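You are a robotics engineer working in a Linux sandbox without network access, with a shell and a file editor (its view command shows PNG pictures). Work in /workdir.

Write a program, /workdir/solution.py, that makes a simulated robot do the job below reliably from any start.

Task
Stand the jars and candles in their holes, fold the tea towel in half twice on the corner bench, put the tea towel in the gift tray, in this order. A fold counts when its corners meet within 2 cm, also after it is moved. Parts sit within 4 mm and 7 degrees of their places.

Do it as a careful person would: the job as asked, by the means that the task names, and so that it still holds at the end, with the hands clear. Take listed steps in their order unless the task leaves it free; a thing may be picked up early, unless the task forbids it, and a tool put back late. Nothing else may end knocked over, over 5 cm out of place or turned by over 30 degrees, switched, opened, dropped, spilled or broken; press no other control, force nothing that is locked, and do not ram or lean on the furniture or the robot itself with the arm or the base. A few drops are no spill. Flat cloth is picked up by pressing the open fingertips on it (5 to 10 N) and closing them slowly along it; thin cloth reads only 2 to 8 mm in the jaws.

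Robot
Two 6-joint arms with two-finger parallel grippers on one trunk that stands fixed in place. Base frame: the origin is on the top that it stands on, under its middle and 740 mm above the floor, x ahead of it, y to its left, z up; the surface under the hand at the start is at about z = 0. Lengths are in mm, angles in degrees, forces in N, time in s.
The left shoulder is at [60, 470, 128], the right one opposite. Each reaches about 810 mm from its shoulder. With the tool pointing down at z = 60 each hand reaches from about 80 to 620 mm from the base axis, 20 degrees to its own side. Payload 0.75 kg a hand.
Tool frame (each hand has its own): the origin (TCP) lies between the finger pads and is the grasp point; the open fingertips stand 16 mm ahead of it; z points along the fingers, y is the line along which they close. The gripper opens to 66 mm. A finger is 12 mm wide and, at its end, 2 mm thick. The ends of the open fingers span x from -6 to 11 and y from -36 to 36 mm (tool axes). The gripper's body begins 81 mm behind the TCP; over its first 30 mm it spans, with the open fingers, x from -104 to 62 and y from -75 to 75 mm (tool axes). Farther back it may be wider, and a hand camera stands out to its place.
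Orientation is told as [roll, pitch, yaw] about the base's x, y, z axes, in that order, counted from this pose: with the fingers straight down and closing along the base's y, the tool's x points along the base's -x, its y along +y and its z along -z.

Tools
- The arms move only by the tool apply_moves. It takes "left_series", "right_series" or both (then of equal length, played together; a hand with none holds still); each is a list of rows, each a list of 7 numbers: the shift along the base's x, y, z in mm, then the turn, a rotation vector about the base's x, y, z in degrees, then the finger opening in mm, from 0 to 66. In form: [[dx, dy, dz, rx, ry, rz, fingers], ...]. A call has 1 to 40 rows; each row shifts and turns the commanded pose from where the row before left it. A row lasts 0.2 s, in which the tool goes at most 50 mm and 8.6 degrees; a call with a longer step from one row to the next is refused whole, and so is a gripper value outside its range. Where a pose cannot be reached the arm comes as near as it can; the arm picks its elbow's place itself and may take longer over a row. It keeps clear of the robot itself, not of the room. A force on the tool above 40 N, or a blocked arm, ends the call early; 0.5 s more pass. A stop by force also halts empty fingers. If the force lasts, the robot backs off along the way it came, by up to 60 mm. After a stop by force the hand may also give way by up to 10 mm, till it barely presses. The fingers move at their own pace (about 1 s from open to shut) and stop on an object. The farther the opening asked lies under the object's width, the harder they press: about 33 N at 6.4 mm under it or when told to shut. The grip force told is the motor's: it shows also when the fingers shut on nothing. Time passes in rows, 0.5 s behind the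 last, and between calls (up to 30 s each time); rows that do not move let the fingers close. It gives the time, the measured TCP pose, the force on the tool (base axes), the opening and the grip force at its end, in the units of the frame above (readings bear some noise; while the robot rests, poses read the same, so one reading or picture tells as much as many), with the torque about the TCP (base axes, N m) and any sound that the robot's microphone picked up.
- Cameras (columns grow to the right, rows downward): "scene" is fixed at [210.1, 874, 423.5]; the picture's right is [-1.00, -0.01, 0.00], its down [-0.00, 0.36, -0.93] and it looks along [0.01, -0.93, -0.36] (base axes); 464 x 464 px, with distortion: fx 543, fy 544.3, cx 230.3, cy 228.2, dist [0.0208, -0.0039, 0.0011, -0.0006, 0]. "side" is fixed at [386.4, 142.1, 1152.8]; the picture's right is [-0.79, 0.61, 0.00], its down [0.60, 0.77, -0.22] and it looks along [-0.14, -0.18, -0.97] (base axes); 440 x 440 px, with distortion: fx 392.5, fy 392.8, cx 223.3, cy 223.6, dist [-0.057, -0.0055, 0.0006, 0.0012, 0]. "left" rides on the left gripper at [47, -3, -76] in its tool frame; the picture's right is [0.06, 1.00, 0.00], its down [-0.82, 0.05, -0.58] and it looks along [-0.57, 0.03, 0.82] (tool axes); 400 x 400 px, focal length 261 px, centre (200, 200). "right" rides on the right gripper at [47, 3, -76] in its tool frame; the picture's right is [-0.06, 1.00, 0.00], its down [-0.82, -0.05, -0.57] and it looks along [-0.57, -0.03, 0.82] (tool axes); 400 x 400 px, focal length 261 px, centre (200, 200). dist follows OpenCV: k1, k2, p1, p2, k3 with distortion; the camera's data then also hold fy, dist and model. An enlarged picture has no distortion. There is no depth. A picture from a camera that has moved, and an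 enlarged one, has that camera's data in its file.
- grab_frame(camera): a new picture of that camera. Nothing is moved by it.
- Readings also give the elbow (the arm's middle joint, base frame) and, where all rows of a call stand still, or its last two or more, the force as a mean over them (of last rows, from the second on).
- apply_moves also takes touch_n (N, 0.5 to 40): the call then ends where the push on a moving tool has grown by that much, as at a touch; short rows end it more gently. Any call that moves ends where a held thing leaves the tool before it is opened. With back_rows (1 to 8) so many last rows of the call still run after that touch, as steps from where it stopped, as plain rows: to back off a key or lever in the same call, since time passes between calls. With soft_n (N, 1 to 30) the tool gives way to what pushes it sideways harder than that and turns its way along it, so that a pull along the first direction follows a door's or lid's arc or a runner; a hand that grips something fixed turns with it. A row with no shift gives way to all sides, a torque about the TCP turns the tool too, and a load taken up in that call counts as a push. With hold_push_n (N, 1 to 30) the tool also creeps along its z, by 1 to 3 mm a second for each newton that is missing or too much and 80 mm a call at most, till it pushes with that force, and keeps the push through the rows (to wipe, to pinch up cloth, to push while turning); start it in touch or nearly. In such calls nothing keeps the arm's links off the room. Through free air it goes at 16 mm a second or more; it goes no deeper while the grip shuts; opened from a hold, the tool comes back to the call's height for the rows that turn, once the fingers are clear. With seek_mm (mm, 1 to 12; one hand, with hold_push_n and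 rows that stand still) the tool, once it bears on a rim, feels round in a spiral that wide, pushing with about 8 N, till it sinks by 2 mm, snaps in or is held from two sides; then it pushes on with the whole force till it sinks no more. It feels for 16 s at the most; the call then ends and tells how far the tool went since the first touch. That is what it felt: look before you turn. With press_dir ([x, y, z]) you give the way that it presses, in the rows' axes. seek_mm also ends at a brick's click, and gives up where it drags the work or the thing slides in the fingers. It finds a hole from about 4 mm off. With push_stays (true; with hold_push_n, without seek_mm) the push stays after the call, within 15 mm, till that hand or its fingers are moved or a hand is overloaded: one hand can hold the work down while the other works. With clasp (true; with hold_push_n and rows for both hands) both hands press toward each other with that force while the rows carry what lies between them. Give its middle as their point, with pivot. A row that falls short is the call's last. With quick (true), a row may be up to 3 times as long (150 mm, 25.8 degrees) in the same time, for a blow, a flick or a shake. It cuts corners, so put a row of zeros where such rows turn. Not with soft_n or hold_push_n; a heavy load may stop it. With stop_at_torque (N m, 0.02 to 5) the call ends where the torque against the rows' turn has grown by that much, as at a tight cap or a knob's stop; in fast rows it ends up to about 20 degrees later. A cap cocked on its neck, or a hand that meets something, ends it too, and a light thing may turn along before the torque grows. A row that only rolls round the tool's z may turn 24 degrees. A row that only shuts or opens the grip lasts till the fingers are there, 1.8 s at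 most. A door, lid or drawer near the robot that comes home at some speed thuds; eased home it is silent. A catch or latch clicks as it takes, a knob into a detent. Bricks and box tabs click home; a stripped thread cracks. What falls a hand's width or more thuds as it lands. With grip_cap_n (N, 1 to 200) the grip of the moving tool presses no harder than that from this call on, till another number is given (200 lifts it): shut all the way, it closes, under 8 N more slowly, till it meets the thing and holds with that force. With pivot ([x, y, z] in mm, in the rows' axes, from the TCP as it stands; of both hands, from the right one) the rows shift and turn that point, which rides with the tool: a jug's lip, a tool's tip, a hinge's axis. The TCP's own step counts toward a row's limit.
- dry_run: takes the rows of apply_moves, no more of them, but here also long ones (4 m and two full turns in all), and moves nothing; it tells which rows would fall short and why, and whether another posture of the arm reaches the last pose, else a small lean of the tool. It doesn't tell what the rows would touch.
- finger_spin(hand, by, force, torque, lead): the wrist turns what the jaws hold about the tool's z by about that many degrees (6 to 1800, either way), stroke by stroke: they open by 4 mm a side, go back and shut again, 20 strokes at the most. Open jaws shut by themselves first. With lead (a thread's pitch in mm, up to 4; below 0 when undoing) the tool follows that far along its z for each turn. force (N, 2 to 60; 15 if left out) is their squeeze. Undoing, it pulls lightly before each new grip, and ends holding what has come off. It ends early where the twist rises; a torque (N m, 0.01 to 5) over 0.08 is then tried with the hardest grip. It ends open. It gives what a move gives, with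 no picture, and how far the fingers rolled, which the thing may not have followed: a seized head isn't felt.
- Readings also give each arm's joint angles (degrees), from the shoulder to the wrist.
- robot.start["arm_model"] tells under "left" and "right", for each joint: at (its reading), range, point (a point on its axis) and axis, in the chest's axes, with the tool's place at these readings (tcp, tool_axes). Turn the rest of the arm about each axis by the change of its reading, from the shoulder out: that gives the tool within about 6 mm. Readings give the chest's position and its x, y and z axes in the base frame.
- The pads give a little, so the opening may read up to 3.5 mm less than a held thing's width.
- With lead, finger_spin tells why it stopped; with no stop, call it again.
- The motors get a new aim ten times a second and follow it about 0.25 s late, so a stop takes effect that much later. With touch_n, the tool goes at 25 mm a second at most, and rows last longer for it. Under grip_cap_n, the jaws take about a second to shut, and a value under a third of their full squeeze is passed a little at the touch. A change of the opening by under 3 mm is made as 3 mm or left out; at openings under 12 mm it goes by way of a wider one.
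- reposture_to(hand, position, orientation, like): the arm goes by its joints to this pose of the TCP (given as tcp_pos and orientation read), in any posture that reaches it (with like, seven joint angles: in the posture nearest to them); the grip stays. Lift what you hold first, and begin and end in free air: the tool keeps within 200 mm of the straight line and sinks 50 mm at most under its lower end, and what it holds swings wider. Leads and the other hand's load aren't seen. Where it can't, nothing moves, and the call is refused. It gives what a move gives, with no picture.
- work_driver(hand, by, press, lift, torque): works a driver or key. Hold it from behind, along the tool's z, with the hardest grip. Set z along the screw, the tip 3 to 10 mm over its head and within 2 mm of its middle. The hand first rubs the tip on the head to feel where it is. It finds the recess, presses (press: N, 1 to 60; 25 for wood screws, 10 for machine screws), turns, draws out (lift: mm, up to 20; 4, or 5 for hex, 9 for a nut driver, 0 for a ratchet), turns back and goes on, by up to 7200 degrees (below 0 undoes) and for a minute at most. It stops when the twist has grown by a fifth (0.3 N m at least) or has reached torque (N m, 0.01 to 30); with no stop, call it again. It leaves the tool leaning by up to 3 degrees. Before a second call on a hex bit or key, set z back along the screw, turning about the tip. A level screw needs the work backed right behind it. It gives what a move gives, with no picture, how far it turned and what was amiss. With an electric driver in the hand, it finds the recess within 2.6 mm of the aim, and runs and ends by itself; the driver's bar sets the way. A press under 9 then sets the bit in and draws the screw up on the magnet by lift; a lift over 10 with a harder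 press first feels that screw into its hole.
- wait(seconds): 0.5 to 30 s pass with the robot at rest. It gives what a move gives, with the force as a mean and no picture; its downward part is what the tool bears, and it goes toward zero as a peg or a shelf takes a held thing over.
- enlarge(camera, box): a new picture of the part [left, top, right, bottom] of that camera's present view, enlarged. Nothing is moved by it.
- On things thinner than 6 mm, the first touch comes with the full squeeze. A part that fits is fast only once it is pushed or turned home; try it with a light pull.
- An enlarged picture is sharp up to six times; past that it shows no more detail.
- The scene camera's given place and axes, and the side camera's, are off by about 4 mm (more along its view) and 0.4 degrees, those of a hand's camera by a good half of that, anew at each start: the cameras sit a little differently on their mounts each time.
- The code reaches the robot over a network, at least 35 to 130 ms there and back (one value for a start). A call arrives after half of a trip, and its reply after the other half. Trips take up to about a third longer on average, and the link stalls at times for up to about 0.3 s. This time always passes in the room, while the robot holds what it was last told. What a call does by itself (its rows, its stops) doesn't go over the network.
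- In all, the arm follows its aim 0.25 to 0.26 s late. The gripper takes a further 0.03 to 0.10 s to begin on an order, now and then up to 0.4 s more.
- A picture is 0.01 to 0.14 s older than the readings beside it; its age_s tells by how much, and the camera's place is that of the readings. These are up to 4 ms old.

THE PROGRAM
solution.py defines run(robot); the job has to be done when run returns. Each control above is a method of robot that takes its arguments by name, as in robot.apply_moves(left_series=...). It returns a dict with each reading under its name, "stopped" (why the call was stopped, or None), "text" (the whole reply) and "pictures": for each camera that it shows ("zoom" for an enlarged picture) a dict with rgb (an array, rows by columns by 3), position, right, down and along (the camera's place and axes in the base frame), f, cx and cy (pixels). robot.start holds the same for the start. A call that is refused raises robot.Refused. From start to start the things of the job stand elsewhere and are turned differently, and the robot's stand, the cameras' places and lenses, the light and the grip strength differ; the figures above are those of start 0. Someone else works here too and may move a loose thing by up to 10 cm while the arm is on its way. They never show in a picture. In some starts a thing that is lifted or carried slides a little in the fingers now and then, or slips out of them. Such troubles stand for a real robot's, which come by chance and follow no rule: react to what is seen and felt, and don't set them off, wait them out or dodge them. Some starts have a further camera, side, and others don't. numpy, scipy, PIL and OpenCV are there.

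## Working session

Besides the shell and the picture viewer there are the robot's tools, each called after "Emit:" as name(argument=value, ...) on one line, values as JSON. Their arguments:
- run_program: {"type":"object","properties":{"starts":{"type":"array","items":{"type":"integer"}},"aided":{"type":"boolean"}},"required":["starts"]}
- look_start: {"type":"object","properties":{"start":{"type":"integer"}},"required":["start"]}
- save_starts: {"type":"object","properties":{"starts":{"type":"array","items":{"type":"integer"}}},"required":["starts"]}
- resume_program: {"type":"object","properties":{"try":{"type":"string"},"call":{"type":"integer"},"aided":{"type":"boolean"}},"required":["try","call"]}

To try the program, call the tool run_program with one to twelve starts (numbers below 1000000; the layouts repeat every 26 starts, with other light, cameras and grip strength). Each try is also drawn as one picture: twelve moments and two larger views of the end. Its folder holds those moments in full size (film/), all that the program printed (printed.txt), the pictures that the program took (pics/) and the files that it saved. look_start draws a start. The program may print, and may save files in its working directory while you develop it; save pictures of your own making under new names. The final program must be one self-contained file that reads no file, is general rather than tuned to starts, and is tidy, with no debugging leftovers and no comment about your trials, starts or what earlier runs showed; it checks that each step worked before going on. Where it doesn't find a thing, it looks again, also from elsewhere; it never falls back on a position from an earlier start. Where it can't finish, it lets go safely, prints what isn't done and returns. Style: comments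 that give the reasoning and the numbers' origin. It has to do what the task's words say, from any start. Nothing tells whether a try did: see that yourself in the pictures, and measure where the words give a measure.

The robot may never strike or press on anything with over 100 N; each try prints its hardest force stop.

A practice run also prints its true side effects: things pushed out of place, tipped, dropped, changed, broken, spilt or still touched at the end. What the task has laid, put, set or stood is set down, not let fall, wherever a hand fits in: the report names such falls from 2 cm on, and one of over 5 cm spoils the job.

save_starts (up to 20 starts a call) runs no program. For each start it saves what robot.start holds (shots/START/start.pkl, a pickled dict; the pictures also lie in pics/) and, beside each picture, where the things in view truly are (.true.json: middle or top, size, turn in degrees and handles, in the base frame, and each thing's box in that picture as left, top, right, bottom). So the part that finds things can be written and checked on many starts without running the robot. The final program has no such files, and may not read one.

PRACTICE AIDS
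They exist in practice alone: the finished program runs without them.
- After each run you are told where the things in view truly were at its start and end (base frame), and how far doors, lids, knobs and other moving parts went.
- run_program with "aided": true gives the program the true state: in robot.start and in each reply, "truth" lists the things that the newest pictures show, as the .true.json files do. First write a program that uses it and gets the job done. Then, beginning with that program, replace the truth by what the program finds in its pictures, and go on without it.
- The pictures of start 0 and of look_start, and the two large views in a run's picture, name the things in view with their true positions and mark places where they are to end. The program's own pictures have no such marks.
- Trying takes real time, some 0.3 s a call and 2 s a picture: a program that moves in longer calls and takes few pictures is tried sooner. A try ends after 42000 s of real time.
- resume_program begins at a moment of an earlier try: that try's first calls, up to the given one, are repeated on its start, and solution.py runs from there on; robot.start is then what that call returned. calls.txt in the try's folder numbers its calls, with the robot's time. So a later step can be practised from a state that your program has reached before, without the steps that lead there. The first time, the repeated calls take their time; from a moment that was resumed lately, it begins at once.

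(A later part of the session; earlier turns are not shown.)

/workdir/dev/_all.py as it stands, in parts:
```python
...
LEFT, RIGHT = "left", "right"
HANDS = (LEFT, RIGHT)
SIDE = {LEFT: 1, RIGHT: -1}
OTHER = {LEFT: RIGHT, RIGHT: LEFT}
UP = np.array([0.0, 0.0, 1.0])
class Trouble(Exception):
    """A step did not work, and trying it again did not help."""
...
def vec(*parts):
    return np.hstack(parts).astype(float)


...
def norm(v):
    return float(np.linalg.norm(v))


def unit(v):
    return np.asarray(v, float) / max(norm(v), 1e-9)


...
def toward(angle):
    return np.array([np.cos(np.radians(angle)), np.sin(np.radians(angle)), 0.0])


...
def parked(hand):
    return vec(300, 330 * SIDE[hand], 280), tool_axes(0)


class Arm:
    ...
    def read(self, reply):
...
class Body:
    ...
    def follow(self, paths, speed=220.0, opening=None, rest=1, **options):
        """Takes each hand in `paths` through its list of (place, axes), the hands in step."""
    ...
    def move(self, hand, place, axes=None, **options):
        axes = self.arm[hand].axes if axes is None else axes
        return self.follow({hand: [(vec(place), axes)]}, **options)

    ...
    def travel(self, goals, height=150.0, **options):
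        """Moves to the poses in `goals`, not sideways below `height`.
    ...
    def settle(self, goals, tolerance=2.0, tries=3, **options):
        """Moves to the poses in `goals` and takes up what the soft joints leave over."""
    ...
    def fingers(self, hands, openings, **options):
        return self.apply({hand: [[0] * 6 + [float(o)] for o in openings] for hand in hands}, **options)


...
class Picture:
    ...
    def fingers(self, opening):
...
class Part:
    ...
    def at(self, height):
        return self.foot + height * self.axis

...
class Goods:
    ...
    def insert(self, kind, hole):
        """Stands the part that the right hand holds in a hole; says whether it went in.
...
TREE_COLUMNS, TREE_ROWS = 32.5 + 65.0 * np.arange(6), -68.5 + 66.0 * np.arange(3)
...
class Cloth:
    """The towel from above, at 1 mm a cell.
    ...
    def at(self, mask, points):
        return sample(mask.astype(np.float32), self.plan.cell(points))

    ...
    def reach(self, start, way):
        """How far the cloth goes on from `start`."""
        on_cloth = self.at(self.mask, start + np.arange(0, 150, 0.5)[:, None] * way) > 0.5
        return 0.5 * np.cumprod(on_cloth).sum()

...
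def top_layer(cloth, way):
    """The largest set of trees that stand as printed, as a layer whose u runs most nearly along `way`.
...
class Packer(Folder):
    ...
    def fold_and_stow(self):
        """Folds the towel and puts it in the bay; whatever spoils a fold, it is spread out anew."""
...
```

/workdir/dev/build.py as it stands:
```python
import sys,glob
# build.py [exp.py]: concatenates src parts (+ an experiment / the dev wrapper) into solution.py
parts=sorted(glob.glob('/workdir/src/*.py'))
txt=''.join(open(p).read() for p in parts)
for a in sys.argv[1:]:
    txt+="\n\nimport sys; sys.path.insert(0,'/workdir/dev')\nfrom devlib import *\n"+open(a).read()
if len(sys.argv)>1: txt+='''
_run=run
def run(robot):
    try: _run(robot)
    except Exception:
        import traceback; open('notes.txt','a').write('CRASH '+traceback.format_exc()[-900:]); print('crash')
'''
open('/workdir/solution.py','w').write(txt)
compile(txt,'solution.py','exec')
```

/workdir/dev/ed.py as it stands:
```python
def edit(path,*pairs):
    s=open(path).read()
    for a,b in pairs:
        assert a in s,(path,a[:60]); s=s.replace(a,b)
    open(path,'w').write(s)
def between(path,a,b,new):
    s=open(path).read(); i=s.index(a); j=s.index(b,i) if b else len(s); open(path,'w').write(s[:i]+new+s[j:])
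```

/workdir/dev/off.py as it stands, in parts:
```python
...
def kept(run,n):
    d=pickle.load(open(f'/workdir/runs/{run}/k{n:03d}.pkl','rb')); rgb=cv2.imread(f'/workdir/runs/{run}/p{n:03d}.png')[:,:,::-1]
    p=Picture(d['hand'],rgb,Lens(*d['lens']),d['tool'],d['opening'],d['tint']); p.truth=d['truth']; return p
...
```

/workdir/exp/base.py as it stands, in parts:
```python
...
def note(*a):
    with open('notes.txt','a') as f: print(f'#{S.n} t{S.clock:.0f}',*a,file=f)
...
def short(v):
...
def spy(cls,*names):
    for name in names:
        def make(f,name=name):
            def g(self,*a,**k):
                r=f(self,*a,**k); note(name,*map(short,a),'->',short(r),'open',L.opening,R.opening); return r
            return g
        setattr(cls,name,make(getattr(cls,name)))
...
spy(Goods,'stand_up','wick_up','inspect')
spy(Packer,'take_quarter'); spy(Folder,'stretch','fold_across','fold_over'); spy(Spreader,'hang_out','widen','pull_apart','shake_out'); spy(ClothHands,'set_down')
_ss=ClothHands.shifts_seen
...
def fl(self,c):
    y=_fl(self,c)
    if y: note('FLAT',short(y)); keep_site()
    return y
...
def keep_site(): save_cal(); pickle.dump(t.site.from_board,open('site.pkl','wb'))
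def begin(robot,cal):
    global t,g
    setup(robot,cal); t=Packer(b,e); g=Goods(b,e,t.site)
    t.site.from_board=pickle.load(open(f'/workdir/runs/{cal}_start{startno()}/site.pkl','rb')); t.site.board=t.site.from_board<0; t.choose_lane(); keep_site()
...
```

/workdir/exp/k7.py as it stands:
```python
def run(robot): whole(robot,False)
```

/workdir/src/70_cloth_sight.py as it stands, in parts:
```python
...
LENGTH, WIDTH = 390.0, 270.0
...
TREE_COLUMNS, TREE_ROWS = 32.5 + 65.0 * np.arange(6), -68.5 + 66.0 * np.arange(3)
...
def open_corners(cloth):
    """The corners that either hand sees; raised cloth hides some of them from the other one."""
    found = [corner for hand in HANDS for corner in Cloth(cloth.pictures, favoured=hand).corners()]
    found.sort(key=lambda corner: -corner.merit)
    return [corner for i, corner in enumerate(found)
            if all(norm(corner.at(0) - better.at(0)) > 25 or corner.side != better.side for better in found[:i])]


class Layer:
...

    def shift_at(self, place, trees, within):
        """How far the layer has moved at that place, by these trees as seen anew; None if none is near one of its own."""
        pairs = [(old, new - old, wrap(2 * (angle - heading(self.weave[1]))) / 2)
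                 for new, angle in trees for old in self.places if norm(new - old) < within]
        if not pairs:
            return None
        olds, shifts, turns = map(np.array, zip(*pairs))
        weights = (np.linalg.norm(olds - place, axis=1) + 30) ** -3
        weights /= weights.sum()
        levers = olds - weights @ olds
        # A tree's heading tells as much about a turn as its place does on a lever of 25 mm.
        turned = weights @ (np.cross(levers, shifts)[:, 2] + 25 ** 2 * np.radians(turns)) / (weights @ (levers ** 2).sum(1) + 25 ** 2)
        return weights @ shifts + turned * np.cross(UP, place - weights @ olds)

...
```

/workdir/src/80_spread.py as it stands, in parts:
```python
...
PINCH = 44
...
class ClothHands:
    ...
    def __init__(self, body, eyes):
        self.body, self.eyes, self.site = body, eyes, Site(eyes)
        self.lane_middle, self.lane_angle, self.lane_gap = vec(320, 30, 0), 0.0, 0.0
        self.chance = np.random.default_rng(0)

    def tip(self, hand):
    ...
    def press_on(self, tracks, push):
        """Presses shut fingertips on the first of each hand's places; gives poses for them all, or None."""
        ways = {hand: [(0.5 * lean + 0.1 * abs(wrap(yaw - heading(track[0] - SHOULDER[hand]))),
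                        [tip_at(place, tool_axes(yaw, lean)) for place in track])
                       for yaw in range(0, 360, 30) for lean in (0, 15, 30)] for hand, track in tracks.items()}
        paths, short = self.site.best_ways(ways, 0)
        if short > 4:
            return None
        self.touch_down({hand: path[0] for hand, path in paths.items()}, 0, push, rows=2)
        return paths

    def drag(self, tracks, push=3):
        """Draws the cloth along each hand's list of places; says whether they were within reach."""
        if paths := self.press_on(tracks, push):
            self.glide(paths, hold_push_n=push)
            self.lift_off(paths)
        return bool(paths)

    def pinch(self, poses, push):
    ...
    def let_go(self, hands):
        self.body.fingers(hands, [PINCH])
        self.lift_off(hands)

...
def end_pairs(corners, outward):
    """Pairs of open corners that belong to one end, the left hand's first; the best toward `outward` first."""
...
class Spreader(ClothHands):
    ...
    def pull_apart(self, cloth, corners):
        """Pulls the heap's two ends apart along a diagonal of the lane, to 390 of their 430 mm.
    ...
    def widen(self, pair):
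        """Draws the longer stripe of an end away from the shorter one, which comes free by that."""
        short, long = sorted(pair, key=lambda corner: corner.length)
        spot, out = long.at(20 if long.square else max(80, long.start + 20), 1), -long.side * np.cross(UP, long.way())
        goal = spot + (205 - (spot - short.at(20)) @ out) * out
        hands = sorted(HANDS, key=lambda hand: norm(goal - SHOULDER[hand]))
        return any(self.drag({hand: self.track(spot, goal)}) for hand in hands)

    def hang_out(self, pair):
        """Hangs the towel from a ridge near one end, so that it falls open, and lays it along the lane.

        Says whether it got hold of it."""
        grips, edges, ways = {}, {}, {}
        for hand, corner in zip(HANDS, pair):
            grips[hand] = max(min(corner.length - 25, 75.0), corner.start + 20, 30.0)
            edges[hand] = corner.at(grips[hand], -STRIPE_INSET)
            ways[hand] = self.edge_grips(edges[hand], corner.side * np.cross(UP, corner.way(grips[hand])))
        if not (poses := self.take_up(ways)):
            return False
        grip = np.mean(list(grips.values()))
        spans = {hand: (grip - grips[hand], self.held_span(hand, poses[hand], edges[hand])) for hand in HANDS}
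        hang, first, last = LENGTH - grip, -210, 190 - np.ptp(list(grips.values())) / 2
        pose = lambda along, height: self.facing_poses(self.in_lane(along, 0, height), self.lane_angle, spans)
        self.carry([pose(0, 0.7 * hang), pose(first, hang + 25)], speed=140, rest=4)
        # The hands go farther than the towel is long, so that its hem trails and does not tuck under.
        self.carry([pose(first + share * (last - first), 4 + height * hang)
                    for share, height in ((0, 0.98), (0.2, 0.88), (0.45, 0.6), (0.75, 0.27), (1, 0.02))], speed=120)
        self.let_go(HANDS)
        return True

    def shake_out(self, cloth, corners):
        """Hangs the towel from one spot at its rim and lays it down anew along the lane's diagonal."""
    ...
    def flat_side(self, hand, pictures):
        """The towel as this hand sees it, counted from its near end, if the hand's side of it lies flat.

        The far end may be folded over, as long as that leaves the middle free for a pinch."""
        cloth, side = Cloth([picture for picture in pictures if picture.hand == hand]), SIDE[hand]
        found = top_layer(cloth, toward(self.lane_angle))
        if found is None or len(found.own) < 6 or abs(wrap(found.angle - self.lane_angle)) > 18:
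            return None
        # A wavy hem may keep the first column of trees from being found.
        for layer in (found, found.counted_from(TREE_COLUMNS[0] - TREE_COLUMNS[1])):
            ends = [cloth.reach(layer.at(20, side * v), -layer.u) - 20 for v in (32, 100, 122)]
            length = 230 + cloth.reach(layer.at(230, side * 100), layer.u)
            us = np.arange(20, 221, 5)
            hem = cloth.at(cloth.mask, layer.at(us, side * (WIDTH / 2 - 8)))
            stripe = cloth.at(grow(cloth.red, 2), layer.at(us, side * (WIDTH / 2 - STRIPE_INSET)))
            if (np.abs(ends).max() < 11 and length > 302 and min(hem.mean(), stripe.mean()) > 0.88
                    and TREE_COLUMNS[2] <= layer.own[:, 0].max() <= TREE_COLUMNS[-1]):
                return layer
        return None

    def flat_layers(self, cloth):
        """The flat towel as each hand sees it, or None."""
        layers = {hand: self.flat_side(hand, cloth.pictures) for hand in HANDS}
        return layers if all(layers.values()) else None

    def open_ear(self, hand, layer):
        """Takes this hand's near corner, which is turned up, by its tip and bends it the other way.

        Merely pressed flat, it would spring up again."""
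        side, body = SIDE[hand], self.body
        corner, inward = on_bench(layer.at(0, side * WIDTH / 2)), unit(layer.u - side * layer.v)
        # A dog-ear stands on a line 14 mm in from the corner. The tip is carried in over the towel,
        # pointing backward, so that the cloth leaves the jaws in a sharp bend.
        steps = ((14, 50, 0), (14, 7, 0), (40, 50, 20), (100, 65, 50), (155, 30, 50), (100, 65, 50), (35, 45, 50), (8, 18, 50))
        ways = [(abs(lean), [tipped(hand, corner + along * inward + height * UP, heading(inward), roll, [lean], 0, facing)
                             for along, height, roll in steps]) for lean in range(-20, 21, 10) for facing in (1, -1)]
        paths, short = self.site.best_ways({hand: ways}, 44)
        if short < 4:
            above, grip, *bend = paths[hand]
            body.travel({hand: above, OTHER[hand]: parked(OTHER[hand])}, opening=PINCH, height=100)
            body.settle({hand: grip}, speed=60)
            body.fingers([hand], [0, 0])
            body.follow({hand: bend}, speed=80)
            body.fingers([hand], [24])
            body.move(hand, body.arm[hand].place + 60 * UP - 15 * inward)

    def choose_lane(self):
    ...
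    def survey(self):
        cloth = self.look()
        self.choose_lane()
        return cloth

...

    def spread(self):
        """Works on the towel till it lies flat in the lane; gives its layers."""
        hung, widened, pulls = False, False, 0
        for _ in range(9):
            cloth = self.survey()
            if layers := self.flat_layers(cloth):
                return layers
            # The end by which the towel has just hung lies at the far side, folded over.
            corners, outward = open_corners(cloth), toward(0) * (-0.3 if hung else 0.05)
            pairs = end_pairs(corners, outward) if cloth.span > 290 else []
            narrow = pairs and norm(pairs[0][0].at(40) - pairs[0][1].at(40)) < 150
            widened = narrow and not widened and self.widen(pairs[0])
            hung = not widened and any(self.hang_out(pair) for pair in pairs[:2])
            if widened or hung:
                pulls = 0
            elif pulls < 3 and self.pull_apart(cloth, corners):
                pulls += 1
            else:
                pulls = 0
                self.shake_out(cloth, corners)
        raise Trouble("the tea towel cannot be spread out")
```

```bash
cd /workdir && cat dev/t97.py dev/corn.py dev/brief.py dev/ed.py; cat dev/xlib.py | head -60; ls runs | tail -40 | tr '\n' ' '; df -h . | tail -1
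```

```text
# why the flat check fails on looks that follow a hang or a stretch
import sys,re; sys.path.insert(0,'/workdir/dev')
from off import *
tiles=[]
def why(hand,pictures,lane):
    cloth, side = Cloth([p for p in pictures if p.hand == hand]), SIDE[hand]
    found = top_layer(cloth, toward(lane))
    if found is None: return 'none'
    layer=found
    ends = [cloth.reach(layer.at(20, side * v), -layer.u) - 20 for v in (32, 100, 122)]
    length = 230 + cloth.reach(layer.at(230, side * 100), layer.u)
    us = np.arange(20, 221, 5)
    hem = cloth.at(cloth.mask, layer.at(us, side * (WIDTH / 2 - 8)))
    stripe = cloth.at(grow(cloth.red, 2), layer.at(us, side * (WIDTH / 2 - STRIPE_INSET)))
    return 'n%d a%.0f ends%s len%.0f hem%.2f str%.2f umax%.0f'%(len(found.own),found.angle,ends,length,hem.mean(),stripe.mean(),layer.own[:,0].max())
for d in sorted(sum([glob.glob(f'/workdir/runs/{r}_start*') for r in sys.argv[1:]],[])):
    try: lines=open(d+'/notes.txt').read().split('\n')
    except: continue
    for i,l in enumerate(lines):
        if ' LOOK ' in l and i and ('hang_out' in lines[i-1] and 'True' in lines[i-1] or 'stretch' in lines[i-1] or 'open_ear' in lines[i-1]) and 'FLAT' not in lines[i+1]:
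            ns=eval(re.search(r'\[[\d, ]+\]',l).group(0)); pics=[kept(d.split('/')[-1],n) for n in ns]
            tag=d.split('/')[-1].replace('_start','/')+':%d'%ns[-1]
            print(tag,lines[i-1].split()[2],'L',why(LEFT,pics,0),'| R',why(RIGHT,pics,0))
            for p in pics[-2:]: tiles.append(cv2.putText(cv2.resize(p.rgb[:,:,::-1].astype(np.uint8),(250,250)),tag,(2,14),0,.5,(255,0,0),2))
tiles+=[tiles[0]*0]*(-len(tiles)%6); cv2.imwrite('/workdir/viz/a.png',np.vstack([np.hstack(tiles[i:i+6]) for i in range(0,len(tiles),6)]))
# corn.py RUN [starts]: corners per stage in the towel's frame (along, across, z), relative to corner 2
import sys,glob,re,numpy as np
run=sys.argv[1]
for d in sorted(glob.glob(f'/workdir/runs/{run}_start*'),key=lambda d:int(d.split('start')[-1])):
    s=d.split('start')[-1]
    if sys.argv[2:] and s not in sys.argv[2:]: continue
    last=None; tag=''
    for l in open(d+'/notes.txt'):
        if 'fold_over' in l and 'SLIP' not in l: tag='fold2'
        if 'take_quarter' in l and 'SLIP' not in l: tag='bay'
        m=re.match(r'#(\d+) t\d+ (QUARTER|HALF) (.*)',l)
        if not m or 'gaps' not in l: continue
        C=np.array(re.findall(r'\((-?\d+),(-?\d+),(-?\d+)\)',l)[-4:],float)
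        if m.group(2)=='HALF':
            a=re.search(r'\)a(-?\d+)',l)
            if not a: continue
            a=np.radians(float(a.group(1))+180); U=np.array([[np.cos(a),np.sin(a),0],[-np.sin(a),np.cos(a),0]])
            half=f"half top-bottom: left {(U@(C[0]-C[1])).round()} right {(U@(C[3]-C[2])).round()} w {np.linalg.norm(C[1]-C[2]):.0f}"; continue
        q=re.search(r"'\((-?\d+),(-?\d+),0\)', (-?\d+), (\d+), (\d+)",l)
        if not q: continue
        mid=np.array([float(q.group(1)),float(q.group(2)),0]); a=np.radians(float(q.group(3)))
        U=np.array([[-np.sin(a),np.cos(a),0],[np.cos(a),np.sin(a),0]])
        if (U@(C.mean(0)-mid))[0]<0: U=-U
        o=np.argsort(C[:,2]+[0,0,0,0]); P=np.c_[(C-C[2])@U.T,C[:,2]]
        g=max(np.linalg.norm(C[i]-C[j]) for i in range(4) for j in range(i))
        if last is not None and np.abs(P-last).max()<2.5: continue
        if tag=='fold2': print(s,half)
        last=P; print(f"  {tag or 'turn':6}",' '.join(f"c{i}({P[i,0]:3.0f},{P[i,1]:3.0f},z{P[i,2]:2.0f})" for i in(3,0,1)),f"max {g:.0f} {q.group(4)}x{q.group(5)}"); tag=''
# brief.py RUN [starts]: one line per start: the steps and the true gaps
import sys,glob,re
run=sys.argv[1]
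for d in sorted(glob.glob(f'/workdir/runs/{run}_start*'),key=lambda d:int(d.split('start')[-1])):
    s=d.split('start')[-1]
    if sys.argv[2:] and s not in sys.argv[2:]: continue
    out=[]
    for l in open(d+'/notes.txt'):
        m=re.match(r'#(\d+) t(\d+) (\S+)(.*)',l)
        if not m:
            if 'CRASH' in l: out.append('CRASH')
            continue
        n,t,w,r=m.groups(); g=re.search(r'gaps \[(.*)\]',r); g=g and [int(v) for v in g.group(1).split(',')]
        if w=='HALF': mm=re.search(r'miss(\d+)',r); out.append(f"H#{n}({'%d,%d'%tuple(g[:2]) if g else '?'}|m{mm and mm.group(1)})")
        elif w=='QUARTER': mm=re.search(r"', (-?\d+), (\d+), (\d+), ([\d.]+)",r); out.append(f"Q#{n}({max(g) if g else '?'}|{mm and mm.group(2)}x{mm and mm.group(3)})")
        elif w in('hang_out','pull_apart','widen','shake_out'): out.append(w[:4]+('' if '-> True' in r else '-'))
        elif w=='stretch': out.append('str'+re.search(r'} (\d+)',r).group(1))
        elif w=='FLAT': out.append('F(%s)'%','.join(re.findall(r's(-?[\d.]+)',r)))
        elif w in('SLIP','TROUBLE','STOP'): out.append(f'{w}#{n}'+r[:60].rstrip())
        elif w=='PARTS': out.append(f'|#{n}')
        elif w in('stand_up','set_down'): out.append(w)
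        elif w=='END': out.append(f'END t{t}')
    print(s+':',' '.join(out))
def edit(path,*pairs):
    s=open(path).read()
    for a,b in pairs:
        assert a in s,(path,a[:60]); s=s.replace(a,b)
    open(path,'w').write(s)
def between(path,a,b,new):
    s=open(path).read(); i=s.index(a); j=s.index(b,i) if b else len(s); open(path,'w').write(s[:i]+new+s[j:])
# experiment helpers (development only)
import numpy as np, time, pickle, json, cv2
from scipy.spatial.transform import Rotation as Rot
np.set_printoptions(precision=1,suppress=True,linewidth=200)
R0=np.diag([-1.,1,-1])
def ori2R(o): return Rot.from_euler('xyz',o,degrees=True).as_matrix()@R0
def R2ori(R): return Rot.from_matrix(R@R0).as_euler('xyz',degrees=True)
def tool(yaw,lean=0,roll=0):
    # lean>0: fingers point forward (along yaw direction)
    return Rot.from_euler('xyz',[roll,-lean,yaw],degrees=True).as_matrix()@R0
class X:
    def __init__(s,robot):
        s.r=robot; s.last=robot.start; s.log=[]
        s.cmd={h:[np.array(s.last[h+'_tcp_pos'],float),ori2R(s.last[h+'_orientation'])] for h in('left','right')}
        s.op={h:float(np.clip(s.last[h+'_opening'],0,66)) for h in('left','right')}
        for h in s.op:
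            if s.last[h+'_grasp_force']>5: s.op[h]=0
        s.truth=robot.start.get('truth'); s.n=0
    def pos(s,h): return np.array(s.last[h+'_tcp_pos'])
    def R(s,h): return ori2R(s.last[h+'_orientation'])
    def rows(s,h,p,R,op,n):
        p0,R0_=s.cmd[h]
        d=(np.array(p)-p0)/n; w=Rot.from_matrix(R@R0_.T).as_rotvec(degrees=True)/n
        return [[*map(float,d),*map(float,w),float(op)] for i in range(n)]
    def nrows(s,h,p,R,v,wv=7):
        p0,R0_=s.cmd[h]
        return max(1,int(np.ceil(max(np.linalg.norm(np.array(p)-p0)/(v*.2),np.degrees(Rot.from_matrix(R@R0_.T).magnitude())/wv))))
    def move(s,v=150,tail=0,quiet=False,**kw):
        t={h:kw.pop(h) for h in('left','right') if h in kw}
        T={}
        for h,a in t.items():
            p=s.cmd[h][0] if a[0] is None else np.array(a[0],float)
            R=s.cmd[h][1] if len(a)<2 or a[1] is None else a[1]
            op=s.op[h] if len(a)<3 or a[2] is None else a[2]
            T[h]=(p,R,op)
        n=max(s.nrows(h,p,R,v) for h,(p,R,op) in T.items())
        ser={h+'_series':s.rows(h,p,R,op,n)+[[0,0,0,0,0,0,float(op)]]*tail for h,(p,R,op) in T.items()}
        N=n+tail
        for i in range(0,N,40):
            r=s.call(**{k:v_[i:i+40] for k,v_ in ser.items()},**kw)
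            if r['stopped']: break
        for h,(p,R,op) in T.items():
            s.op[h]=op
            s.cmd[h]=[p,R] if not r['stopped'] else [s.pos(h),R]
            if not quiet: s.show(h)
        return r
    def call(s,**kw):
        r=s.r.apply_moves(**kw); s.last=r; s.truth=r.get('truth',s.truth)
        if r['stopped']: print('  STOPPED',r['stopped'])
        extra=[l for l in r['text'].split('\n') if not l.startswith(('clock','left_','right_','chest','left joints','right joints'))]
        if extra: print('  TEXT',extra)
        return r
    def show(s,h):
        r=s.last
        print('%6.1f'%r['clock'],h[0],'cmd',s.cmd[h][0],'err',s.pos(h)-s.cmd[h][0],'rot',Rot.from_matrix(s.R(h)@s.cmd[h][1].T).as_rotvec(degrees=True),'F',r[h+'_wrist_force'],'op',r[h+'_opening'],'g',r[h+'_grasp_force'])
    def pic(s,cam,box=None,tag=''):
        r=s.r.grab_frame(camera=cam) if box is None else s.r.enlarge(camera=cam,box=[int(b) for b in box])
        p=list(r['pictures'].values())[0]; s.truth=r.get('truth',s.truth)
        s.n+=1
        pickle.dump(dict(pic=p,last={k:v for k,v in s.last.items() if k not in('pictures','text')},truth=s.truth,cam=cam),open(f'p{s.n:03d}_{cam}_{tag}.pkl','wb'))
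107_start6 108_start6 109_start6 110_start0 111_start1 112_start1 113_start1 114_start10 114_start11 114_start13 114_start3 114_start4 114_start5 114_start7 114_start8 115_start11 116_start10 116_start12 116_start13 116_start16 116_start18 116_start19 116_start2 116_start24 116_start3 116_start5 116_start7 116_start9 117_start5 118_start18 119_start106 119_start113 120_start5 121_start5 122_start5 123_start5 124_start5 125_start7 126_start5 127_start5 /dev/vda        252G  6.1G   76G   8% /
```

```bash
cd /workdir && cat dev/off.py | head -40; cat > dev/t98.py <<'EOF'
# face and near corners of flat states
import sys,re; sys.path.insert(0,'/workdir/dev')
from off import *
for d in sorted(sum([glob.glob(f'/workdir/runs/{r}_start*') for r in sys.argv[1:]],[])):
    try: lines=open(d+'/notes.txt').read().split('\n')
    except: continue
    for i,l in enumerate(lines):
        if ' LOOK ' in l and 'FLAT' in lines[i+1] and 'stretch' not in lines[i-1]:
            ns=eval(re.search(r'\[[\d, ]+\]',l).group(0)); pics=[kept(d.split('/')[-1],n) for n in ns]
            C=np.array(re.findall(r'\((-?\d+),(-?\d+),(-?\d+)\)',l)[-4:],float)
            out=[]
            for hand in HANDS:
                cloth=Cloth([p for p in pics if p.hand==hand]); y=top_layer(cloth,toward(0)); side=SIDE[hand]
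                diag=unit(-y.u+side*y.v); r=cloth.reach(y.at(25,side*110),diag)-35.4
                k=np.linalg.norm((C-y.at(0,side*135))[:,:2],axis=1).argmin()
                col=np.round((y.own[:,0]-32.5)/65); row=abs(y.own[:,1])<30
                vote=np.mean((2*cloth.at(cloth.red,y.places)-1)*(-1)**(col+row))*(1 if y.own[0,1] in TREE_ROWS else -1)
                out.append('%s c%d z%d in%.0f seen%.0f face%.1f'%(hand[0],k,C[k,2],(C[k]-y.at(0,side*135))@diag,r,vote))
            print(d.split('/')[-1].replace('_start','/')+':%d'%ns[-1],' | '.join(out))
EOF
python3 dev/build.py >/dev/null; python3 dev/t98.py 113 114 116 117 118 122 123
```

```text
import sys,pickle,glob,json; sys.path.insert(0,'/workdir/dev')
import numpy as np
_src=''.join(open(p).read() for p in sorted(glob.glob('/workdir/src/*.py')))
exec(compile(_src,'/workdir/dev/_all.py','exec')); open('/workdir/dev/_all.py','w').write(_src)
np.set_printoptions(precision=2,suppress=True,linewidth=200)
def ori2R(o): return Rotation.from_euler('xyz',o,degrees=True).as_matrix()@FINGERS_DOWN
def rawpic(h,p,last,rgb=None,tint=None):
    ax=Rotation.from_matrix(np.array([p['right'],p['down'],p['along']]).T).as_matrix()
    return Picture(h,p['rgb'] if rgb is None else rgb,Lens(vec(p['position']),ax,p['f'],vec(p['cx'],p['cy'])),(vec(last[h+'_tcp_pos']),ori2R(last[h+'_orientation'])),last[h+'_opening'],tint)
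def shot(s): return pickle.load(open(f'/workdir/shots/{s}/start.pkl','rb'))
def truth(s): return json.load(open(f'/workdir/shots/{s}/pics/000_scene.true.json'))['things']
class FakeRobot:
    def __init__(s,start): s.start=start
def mkeyes(st):
    b=Body(FakeRobot(shot(st%26) if isinstance(st,int) else st)); return b,Eyes(b)
def kept(run,n):
    d=pickle.load(open(f'/workdir/runs/{run}/k{n:03d}.pkl','rb')); rgb=cv2.imread(f'/workdir/runs/{run}/p{n:03d}.png')[:,:,::-1]
    p=Picture(d['hand'],rgb,Lens(*d['lens']),d['tool'],d['opening'],d['tint']); p.truth=d['truth']; return p
def towel_truth(p): return np.array([t for t in p.truth if t['name']=='tea towel'][0]['own_corners'])
def plan_rgb(p,plan,z=2): return np.clip(plan.draw(p.lens,p.rgb,z),0,255).astype(np.uint8)[:,:,::-1].copy()
def moves(run):
    f=open(f'/workdir/runs/{run}/moves.pkl','rb'); o=[]
    while True:
        try: o.append(pickle.load(f))
        except EOFError: return o
def jac(h,q):
    fr,el,wr,tcp=links(h,q); s=-SIDE[h]
    ax=[s*fr[0][:,2],fr[1][:,1],fr[2][:,1],s*fr[3][:,2],fr[4][:,1],s*fr[5][:,2]]; pv=[SHOULDER[h]]*2+[el]+[wr]*3
    return np.array([vec(np.cross(a,tcp-p)/1000,a) for a,p in zip(ax,pv)]).T
113/1:4 l c1 z4 in-5 seen-8 face1.0 | r c2 z1 in4 seen-0 face1.0
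114/10:34 l c1 z3 in-4 seen-10 face1.0 | r c2 z1 in-0 seen-1 face1.0
114/11:29 l c1 z3 in-6 seen-6 face1.0 | r c2 z1 in4 seen-2 face1.0
114/13:33 l c1 z4 in-5 seen-7 face1.0 | r c2 z1 in5 seen1 face1.0
114/3:31 l c1 z3 in-8 seen-7 face1.0 | r c2 z1 in-3 seen-2 face1.0
114/4:30 l c1 z5 in-7 seen-4 face1.0 | r c2 z1 in1 seen-9 face1.0
114/5:44 l c1 z3 in-6 seen-3 face0.6 | r c2 z1 in-1 seen2 face0.5
114/7:28 l c1 z2 in-4 seen-8 face1.0 | r c2 z1 in-1 seen-1 face1.0
114/8:29 l c1 z4 in-7 seen-6 face1.0 | r c2 z1 in2 seen-2 face1.0
116/12:35 l c1 z3 in-8 seen-7 face1.0 | r c2 z1 in-3 seen-1 face1.0
116/12:51 l c0 z1 in-3 seen-2 face-1.0 | r c3 z1 in-8 seen-9 face-1.0
116/13:33 l c1 z6 in-4 seen-8 face1.0 | r c2 z1 in4 seen-0 face1.0
116/18:28 l c1 z3 in-4 seen-8 face1.0 | r c2 z1 in0 seen-3 face1.0
116/19:29 l c1 z5 in-9 seen-8 face1.0 | r c2 z4 in0 seen-1 face1.0
116/2:30 l c1 z3 in-9 seen-9 face1.0 | r c2 z1 in-2 seen-5 face1.0
116/24:30 l c1 z3 in-10 seen-6 face1.0 | r c2 z10 in-8 seen-5 face1.0
116/5:32 l c1 z3 in-11 seen-8 face1.0 | r c2 z1 in-4 seen-1 face1.0
116/7:28 l c1 z2 in-4 seen-9 face1.0 | r c2 z1 in-1 seen-1 face1.0
116/9:31 l c1 z7 in-2 seen-16 face1.0 | r c2 z1 in-1 seen-4 face1.0
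117/5:8 l c0 z1 in-4 seen-0 face-0.7 | r c3 z16 in-27 seen-15 face-0.5
118/18:8 l c0 z1 in2 seen0 face-1.0 | r c3 z10 in-3 seen-5 face-1.0
122/5:4 l c0 z1 in-3 seen1 face-0.7 | r c3 z16 in-26 seen-14 face-0.5
122/5:20 l c0 z1 in-4 seen1 face-0.7 | r c3 z13 in-3 seen1 face-0.5
123/5:4 l c0 z1 in-4 seen0 face-0.7 | r c3 z16 in-27 seen-15 face-0.7
123/5:11 l c0 z1 in-3 seen1 face-0.7 | r c3 z16 in-8 seen-4 face-0.5
```

```bash
cd /workdir && cat > /tmp/e.py <<'EOF'
import sys; sys.path.insert(0,'/workdir/dev')
from ed import *
P='/workdir/src/80_spread.py'
edit(P,
("        self.lane_middle, self.lane_angle, self.lane_gap = vec(320, 30, 0), 0.0, 0.0\n",
 "        self.lane_middle, self.lane_angle, self.lane_gap = vec(320, 30, 0), 0.0, 0.0\n        self.has_hung = False\n"),
("""                    for share, height in ((0, 0.98), (0.2, 0.88), (0.45, 0.6), (0.75, 0.27), (1, 0.02))], speed=120)
        self.let_go(HANDS)
        return True
""","""                    for share, height in ((0, 0.98), (0.2, 0.88), (0.45, 0.6), (0.75, 0.27), (1, 0.02))], speed=120)
        self.let_go(HANDS)
        self.has_hung = True
        return True
"""),
("""            ends = [cloth.reach(layer.at(20, side * v), -layer.u) - 20 for v in (32, 100, 122)]
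""","""            ends = [cloth.reach(layer.at(20, side * v), -layer.u) - 20 for v in (32, 100)]
"""),
("""            if (np.abs(ends).max() < 11 and length > 302 and min(hem.mean(), stripe.mean()) > 0.88
                    and TREE_COLUMNS[2] <= layer.own[:, 0].max() <= TREE_COLUMNS[-1]):
                return layer
""","""            if (np.abs(ends).max() < 11 and length > 290 and min(hem.mean(), stripe.mean()) > 0.88
                    and TREE_COLUMNS[2] <= layer.own[:, 0].max() <= TREE_COLUMNS[-1]):
                layer.ear = 25 * np.sqrt(2) - cloth.reach(layer.at(25, side * (WIDTH / 2 - 25)), unit(side * layer.v - layer.u))
                return layer
"""),
("""        Merely pressed flat, it would spring up again.\"\"\"""","""        Merely pressed flat, it would spring up again. Says whether there was a tip to take.\"\"\""""),
("""        if short < 4:
            above, grip, *bend = paths[hand]
            body.travel({hand: above, OTHER[hand]: parked(OTHER[hand])}, opening=PINCH, height=100)
            body.settle({hand: grip}, speed=60)
            body.fingers([hand], [0, 0])
            body.follow({hand: bend}, speed=80)
            body.fingers([hand], [24])
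            body.move(hand, body.arm[hand].place + 60 * UP - 15 * inward)
""","""        if short > 4:
            return False
        above, grip, *bend = paths[hand]
        body.travel({hand: above, OTHER[hand]: parked(OTHER[hand])}, opening=PINCH, height=100)
        body.settle({hand: grip}, speed=60)
        body.fingers([hand], [0, 0])
        if held := body.arm[hand].opening > 0.6:
            body.follow({hand: bend}, speed=80)
        body.fingers([hand], [24])
        body.move(hand, body.arm[hand].place + 60 * UP - 15 * inward)
        return held
"""))
between(P,"    def spread(self):",None,'''    def spread(self):
        """Works on the towel till it lies flat in the lane, face up; gives its layers.

        A corner that the heap has bent under would stay so in the folds. Hung from its near end,
        the towel turns over, end for end; that corner then stands up and can be mended."""
        far_end_bent, widened, pulls, mends = False, False, 0, 0
        for rounds_left in range(16, 0, -1):
            cloth = self.survey()
            layers = self.flat_layers(cloth)
            face_down = layers and not layers[LEFT].face_up(cloth)
            if face_down:
                hand = max(HANDS, key=lambda hand: layers[hand].ear)
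                mends += 1
                if layers[hand].ear > 9 and mends < 4 and self.open_ear(hand, layers[hand]):
                    continue
            elif layers and (rounds_left < 7 or not far_end_bent and all(layer.ear < 18 for layer in layers.values())):
                return layers
            # The end by which the towel has hung lies at the far side, folded over.
            corners, outward = open_corners(cloth), toward(0) * (-0.3 if self.has_hung else 0.05)
            pairs = end_pairs(corners, outward) if cloth.span > 290 else []
            narrow = pairs and norm(pairs[0][0].at(40) - pairs[0][1].at(40)) < 150
            if widened := narrow and not widened and self.widen(pairs[0]):
                pulls = 0
            elif hung := next(filter(self.hang_out, pairs[:2]), None):
                far_end_bent, pulls, mends = not face_down and not all(corner.square for corner in hung), 0, 0
            elif pulls < 3 and self.pull_apart(cloth, corners):
                pulls += 1
            else:
                pulls = 0
                self.shake_out(cloth, corners)
        raise Trouble("the tea towel cannot be spread out")
''')
edit('/workdir/src/70_cloth_sight.py',
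("""    def shift_at(self, place, trees, within):""",'''    def face_up(self, cloth):
        """The trees are red and green by turns; on the face, they point to the left as seen from the end with red corners."""
        turns = np.round(self.own[:, 0] / np.diff(TREE_COLUMNS)[0] - 0.5) + (abs(self.own[:, 1]) < 30)
        red_corners = ((cloth.at(cloth.red, self.places) - 0.5) * (-1) ** turns).sum() > 0
        return red_corners == (self.own[0, 1] in TREE_ROWS)

    def shift_at(self, place, trees, within):'''))
edit('/workdir/exp/base.py',("spy(Spreader,'hang_out','widen','pull_apart','shake_out')","spy(Spreader,'hang_out','widen','pull_apart','shake_out','open_ear')"),
("    if y: note('FLAT',short(y)); keep_site()","    if y: note('FLAT',short(y),'up' if y[LEFT].face_up(c) else 'down','ears',[int(v.ear) for v in y.values()]); keep_site()"))
edit('/workdir/dev/brief.py',("w in('hang_out','pull_apart','widen','shake_out')","w in('hang_out','pull_apart','widen','shake_out','open_ear')"),
("out.append('F(%s)'%','.join(re.findall(r's(-?[\\d.]+)',r)))","out.append('F%s#%s(%s)'%('v' if 'down' in r else '',n,','.join(re.findall(r'\\ds(-?[\\d.]+)',r))))"))
EOF
python3 /tmp/e.py && python3 dev/build.py exp/base.py exp/k7.py && cat > exp/e4.py <<'EOF'
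def run(robot):
    begin(robot,'116'); t.has_hung=True
    t.fold_and_stow(); note('END')
EOF
python3 dev/brief.py 116; grep -n "hang_out" runs/116_start*/notes.txt | cut -c1-150
```

```text
2: |#47 pull hang F#78(2.5,3.0) str24 F#91(-3.3,-2.4) H#106(4,3|m9) H#114(6,2|m5) Q#147(11|140x200) Q#155(11|141x204) Q#185(11|141x202) Q#203(10|142x202) END t466
3: |#41 pull
5: |#48 pull hang F#79(1.8,2.5) str20 F#92(-2.5,-1.6) H#107(8,26|m15) H#115(5,27|m5) H#123(4,27|m5) Q#155(34|141x203) Q#163(35|138x202) Q#193(31|140x207) Q#202(30|141x207) END t455
7: |#31 pull hang F#62(1.2,2.1) str17 F#76(-1.9,-1.0) H#91(3,5|m6) H#99(4,5|m6) H#107(3,5|m5) Q#139(9|142x200) Q#147(10|141x206) Q#179(17|142x205) Q#181(17|142x205) END t403
9: |#41 pull hang F#81(4.3,4.2) str32 F#94(-2.9,-2.7) H#109(11,3|m7) H#117(9,2|m6) Q#149(17|140x205) Q#157(12|138x208) Q#187(10|141x206) Q#197(9|141x204) END t459
10: |#45 pull
12: |#41 pull wide hang F#84(1.8,2.5) str20 hang hang F#131(-1.8,-1.8) str10 F#143(1.2,1.3) H#158(6,3|m7) H#166(13,7|m9) Q#198(21|139x203) Q#206(21|139x206) SLIP#213 ['stow', 'take_quarter', 'sweep'] 0.0 65.8 set_down Q#217(21|139x203) SLIP#224 ['stow', 'take_quarter', 'sweep'] 0.0 65.8 set_down Q#228(20|140x203) SLIP#235 ['stow', 'take_quarter', 'sweep'] 0.0 65.8 set_down Q#239(21|140x203) SLIP#246 ['stow', 'take_quarter', 'sweep'] 0.0 65.8 set_down Q#250(21|139x202) pull pull pull shak pull pull- shak pull pull- shak pull TROUBLE#362 the tea towel cannot be spread out set_down END t883
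13: |#41 pull hang F#75(3.4,4.0) str29 F#88(-3.4,-3.0) H#103(8,5|m7) H#111(6,6|m4) Q#145(16|140x201) Q#153(17|141x204) Q#184(16|140x204) Q#193(15|140x203) END t422
16: |#48 pull
18: |#31 pull hang F#62(1.2,1.4) str15 F#74(-1.8,-1.0) H#89(4,21|m7) H#97(8,20|m3) Q#129(225|221x197) pull pull pull wide hang hang pull STOP#231 stopped in row 8 (right hand): the held thing left the tool hang hang TROUBLE#252 the tea towel cannot be spread out set_down END t664
19: |#38 pull hang F#69(1.2,1.3) str15 F#81(-0.6,-0.4) H#96(6,7|m10) H#104(5,5|m5) Q#136(18|140x204) Q#144(16|136x203) Q#175(12|140x205) Q#184(11|140x204) END t429
24: |#46 pull hang F#77(2.5,2.6) str23 F#90(-1.8,-1.5) H#105(5,10|m7) H#113(3,10|m5) H#121(3,10|m4) Q#154(24|142x198) Q#162(13|141x204) Q#194(19|145x200) Q#211(18|143x201) END t491
runs/116_start12/notes.txt:9:#79 t181 hang_out [C1(488,204,0)L205,C-1(483,-20,0)L189] -> True open 44.1 44.4
runs/116_start12/notes.txt:15:#111 t250 hang_out [C1(531,143,0)L318,C-1(535,-91,0)L299] -> True open 44.1 44.1
runs/116_start12/notes.txt:17:#126 t291 hang_out [C-1(276,105,0)L256,C1(309,-131,0)L227] -> True open 44.1 44.1
runs/116_start13/notes.txt:7:#70 t148 hang_out [C1(495,137,0)L64,C-1(514,-4,0)L376] -> True open 44.6 44.3
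runs/116_start18/notes.txt:7:#57 t122 hang_out [C1(490,66,0)L89,C-1(496,-120,0)L331] -> True open 43.8 44.5
runs/116_start18/notes.txt:30:#192 t487 hang_out [C1(418,151,0)L320,C-1(437,1,0)L102] -> True open 44.0 44.0
runs/116_start18/notes.txt:32:#207 t537 hang_out [C1(521,83,0)L35,C-1(526,-143,0)L328] -> True open 43.4 43.5
runs/116_start18/notes.txt:37:#237 t614 hang_out [C1(495,76,0)L317,C-1(390,-95,0)L184] -> True open 44.2 43.5
runs/116_start18/notes.txt:39:#252 t658 hang_out [C-1(281,96,0)L241,C1(251,-135,0)L246] -> True open 44.2 44.5
runs/116_start19/notes.txt:7:#64 t139 hang_out [C1(497,88,0)L84,C-1(515,-94,0)L380] -> True open 43.7 43.9
runs/116_start2/notes.txt:7:#73 t158 hang_out [C1(493,127,0)L117,C-1(483,-63,0)L123] -> True open 44.5 43.4
runs/116_start24/notes.txt:7:#72 t161 hang_out [C1(487,122,0)L198,C-1(390,-88,0)L119] -> True open 44.4 44.1
runs/116_start5/notes.txt:7:#74 t161 hang_out [C1(495,127,0)L152,C-1(501,-24,0)L378] -> True open 43.9 44.3
runs/116_start7/notes.txt:7:#57 t120 hang_out [C1(498,136,0)L84,C-1(514,-3,0)L386] -> True open 43.5 44.1
runs/116_start9/notes.txt:7:#76 t170 hang_out [C1(527,121,0)L59,C-1(507,-60,0)L354] -> True open 44.2 43.8
```

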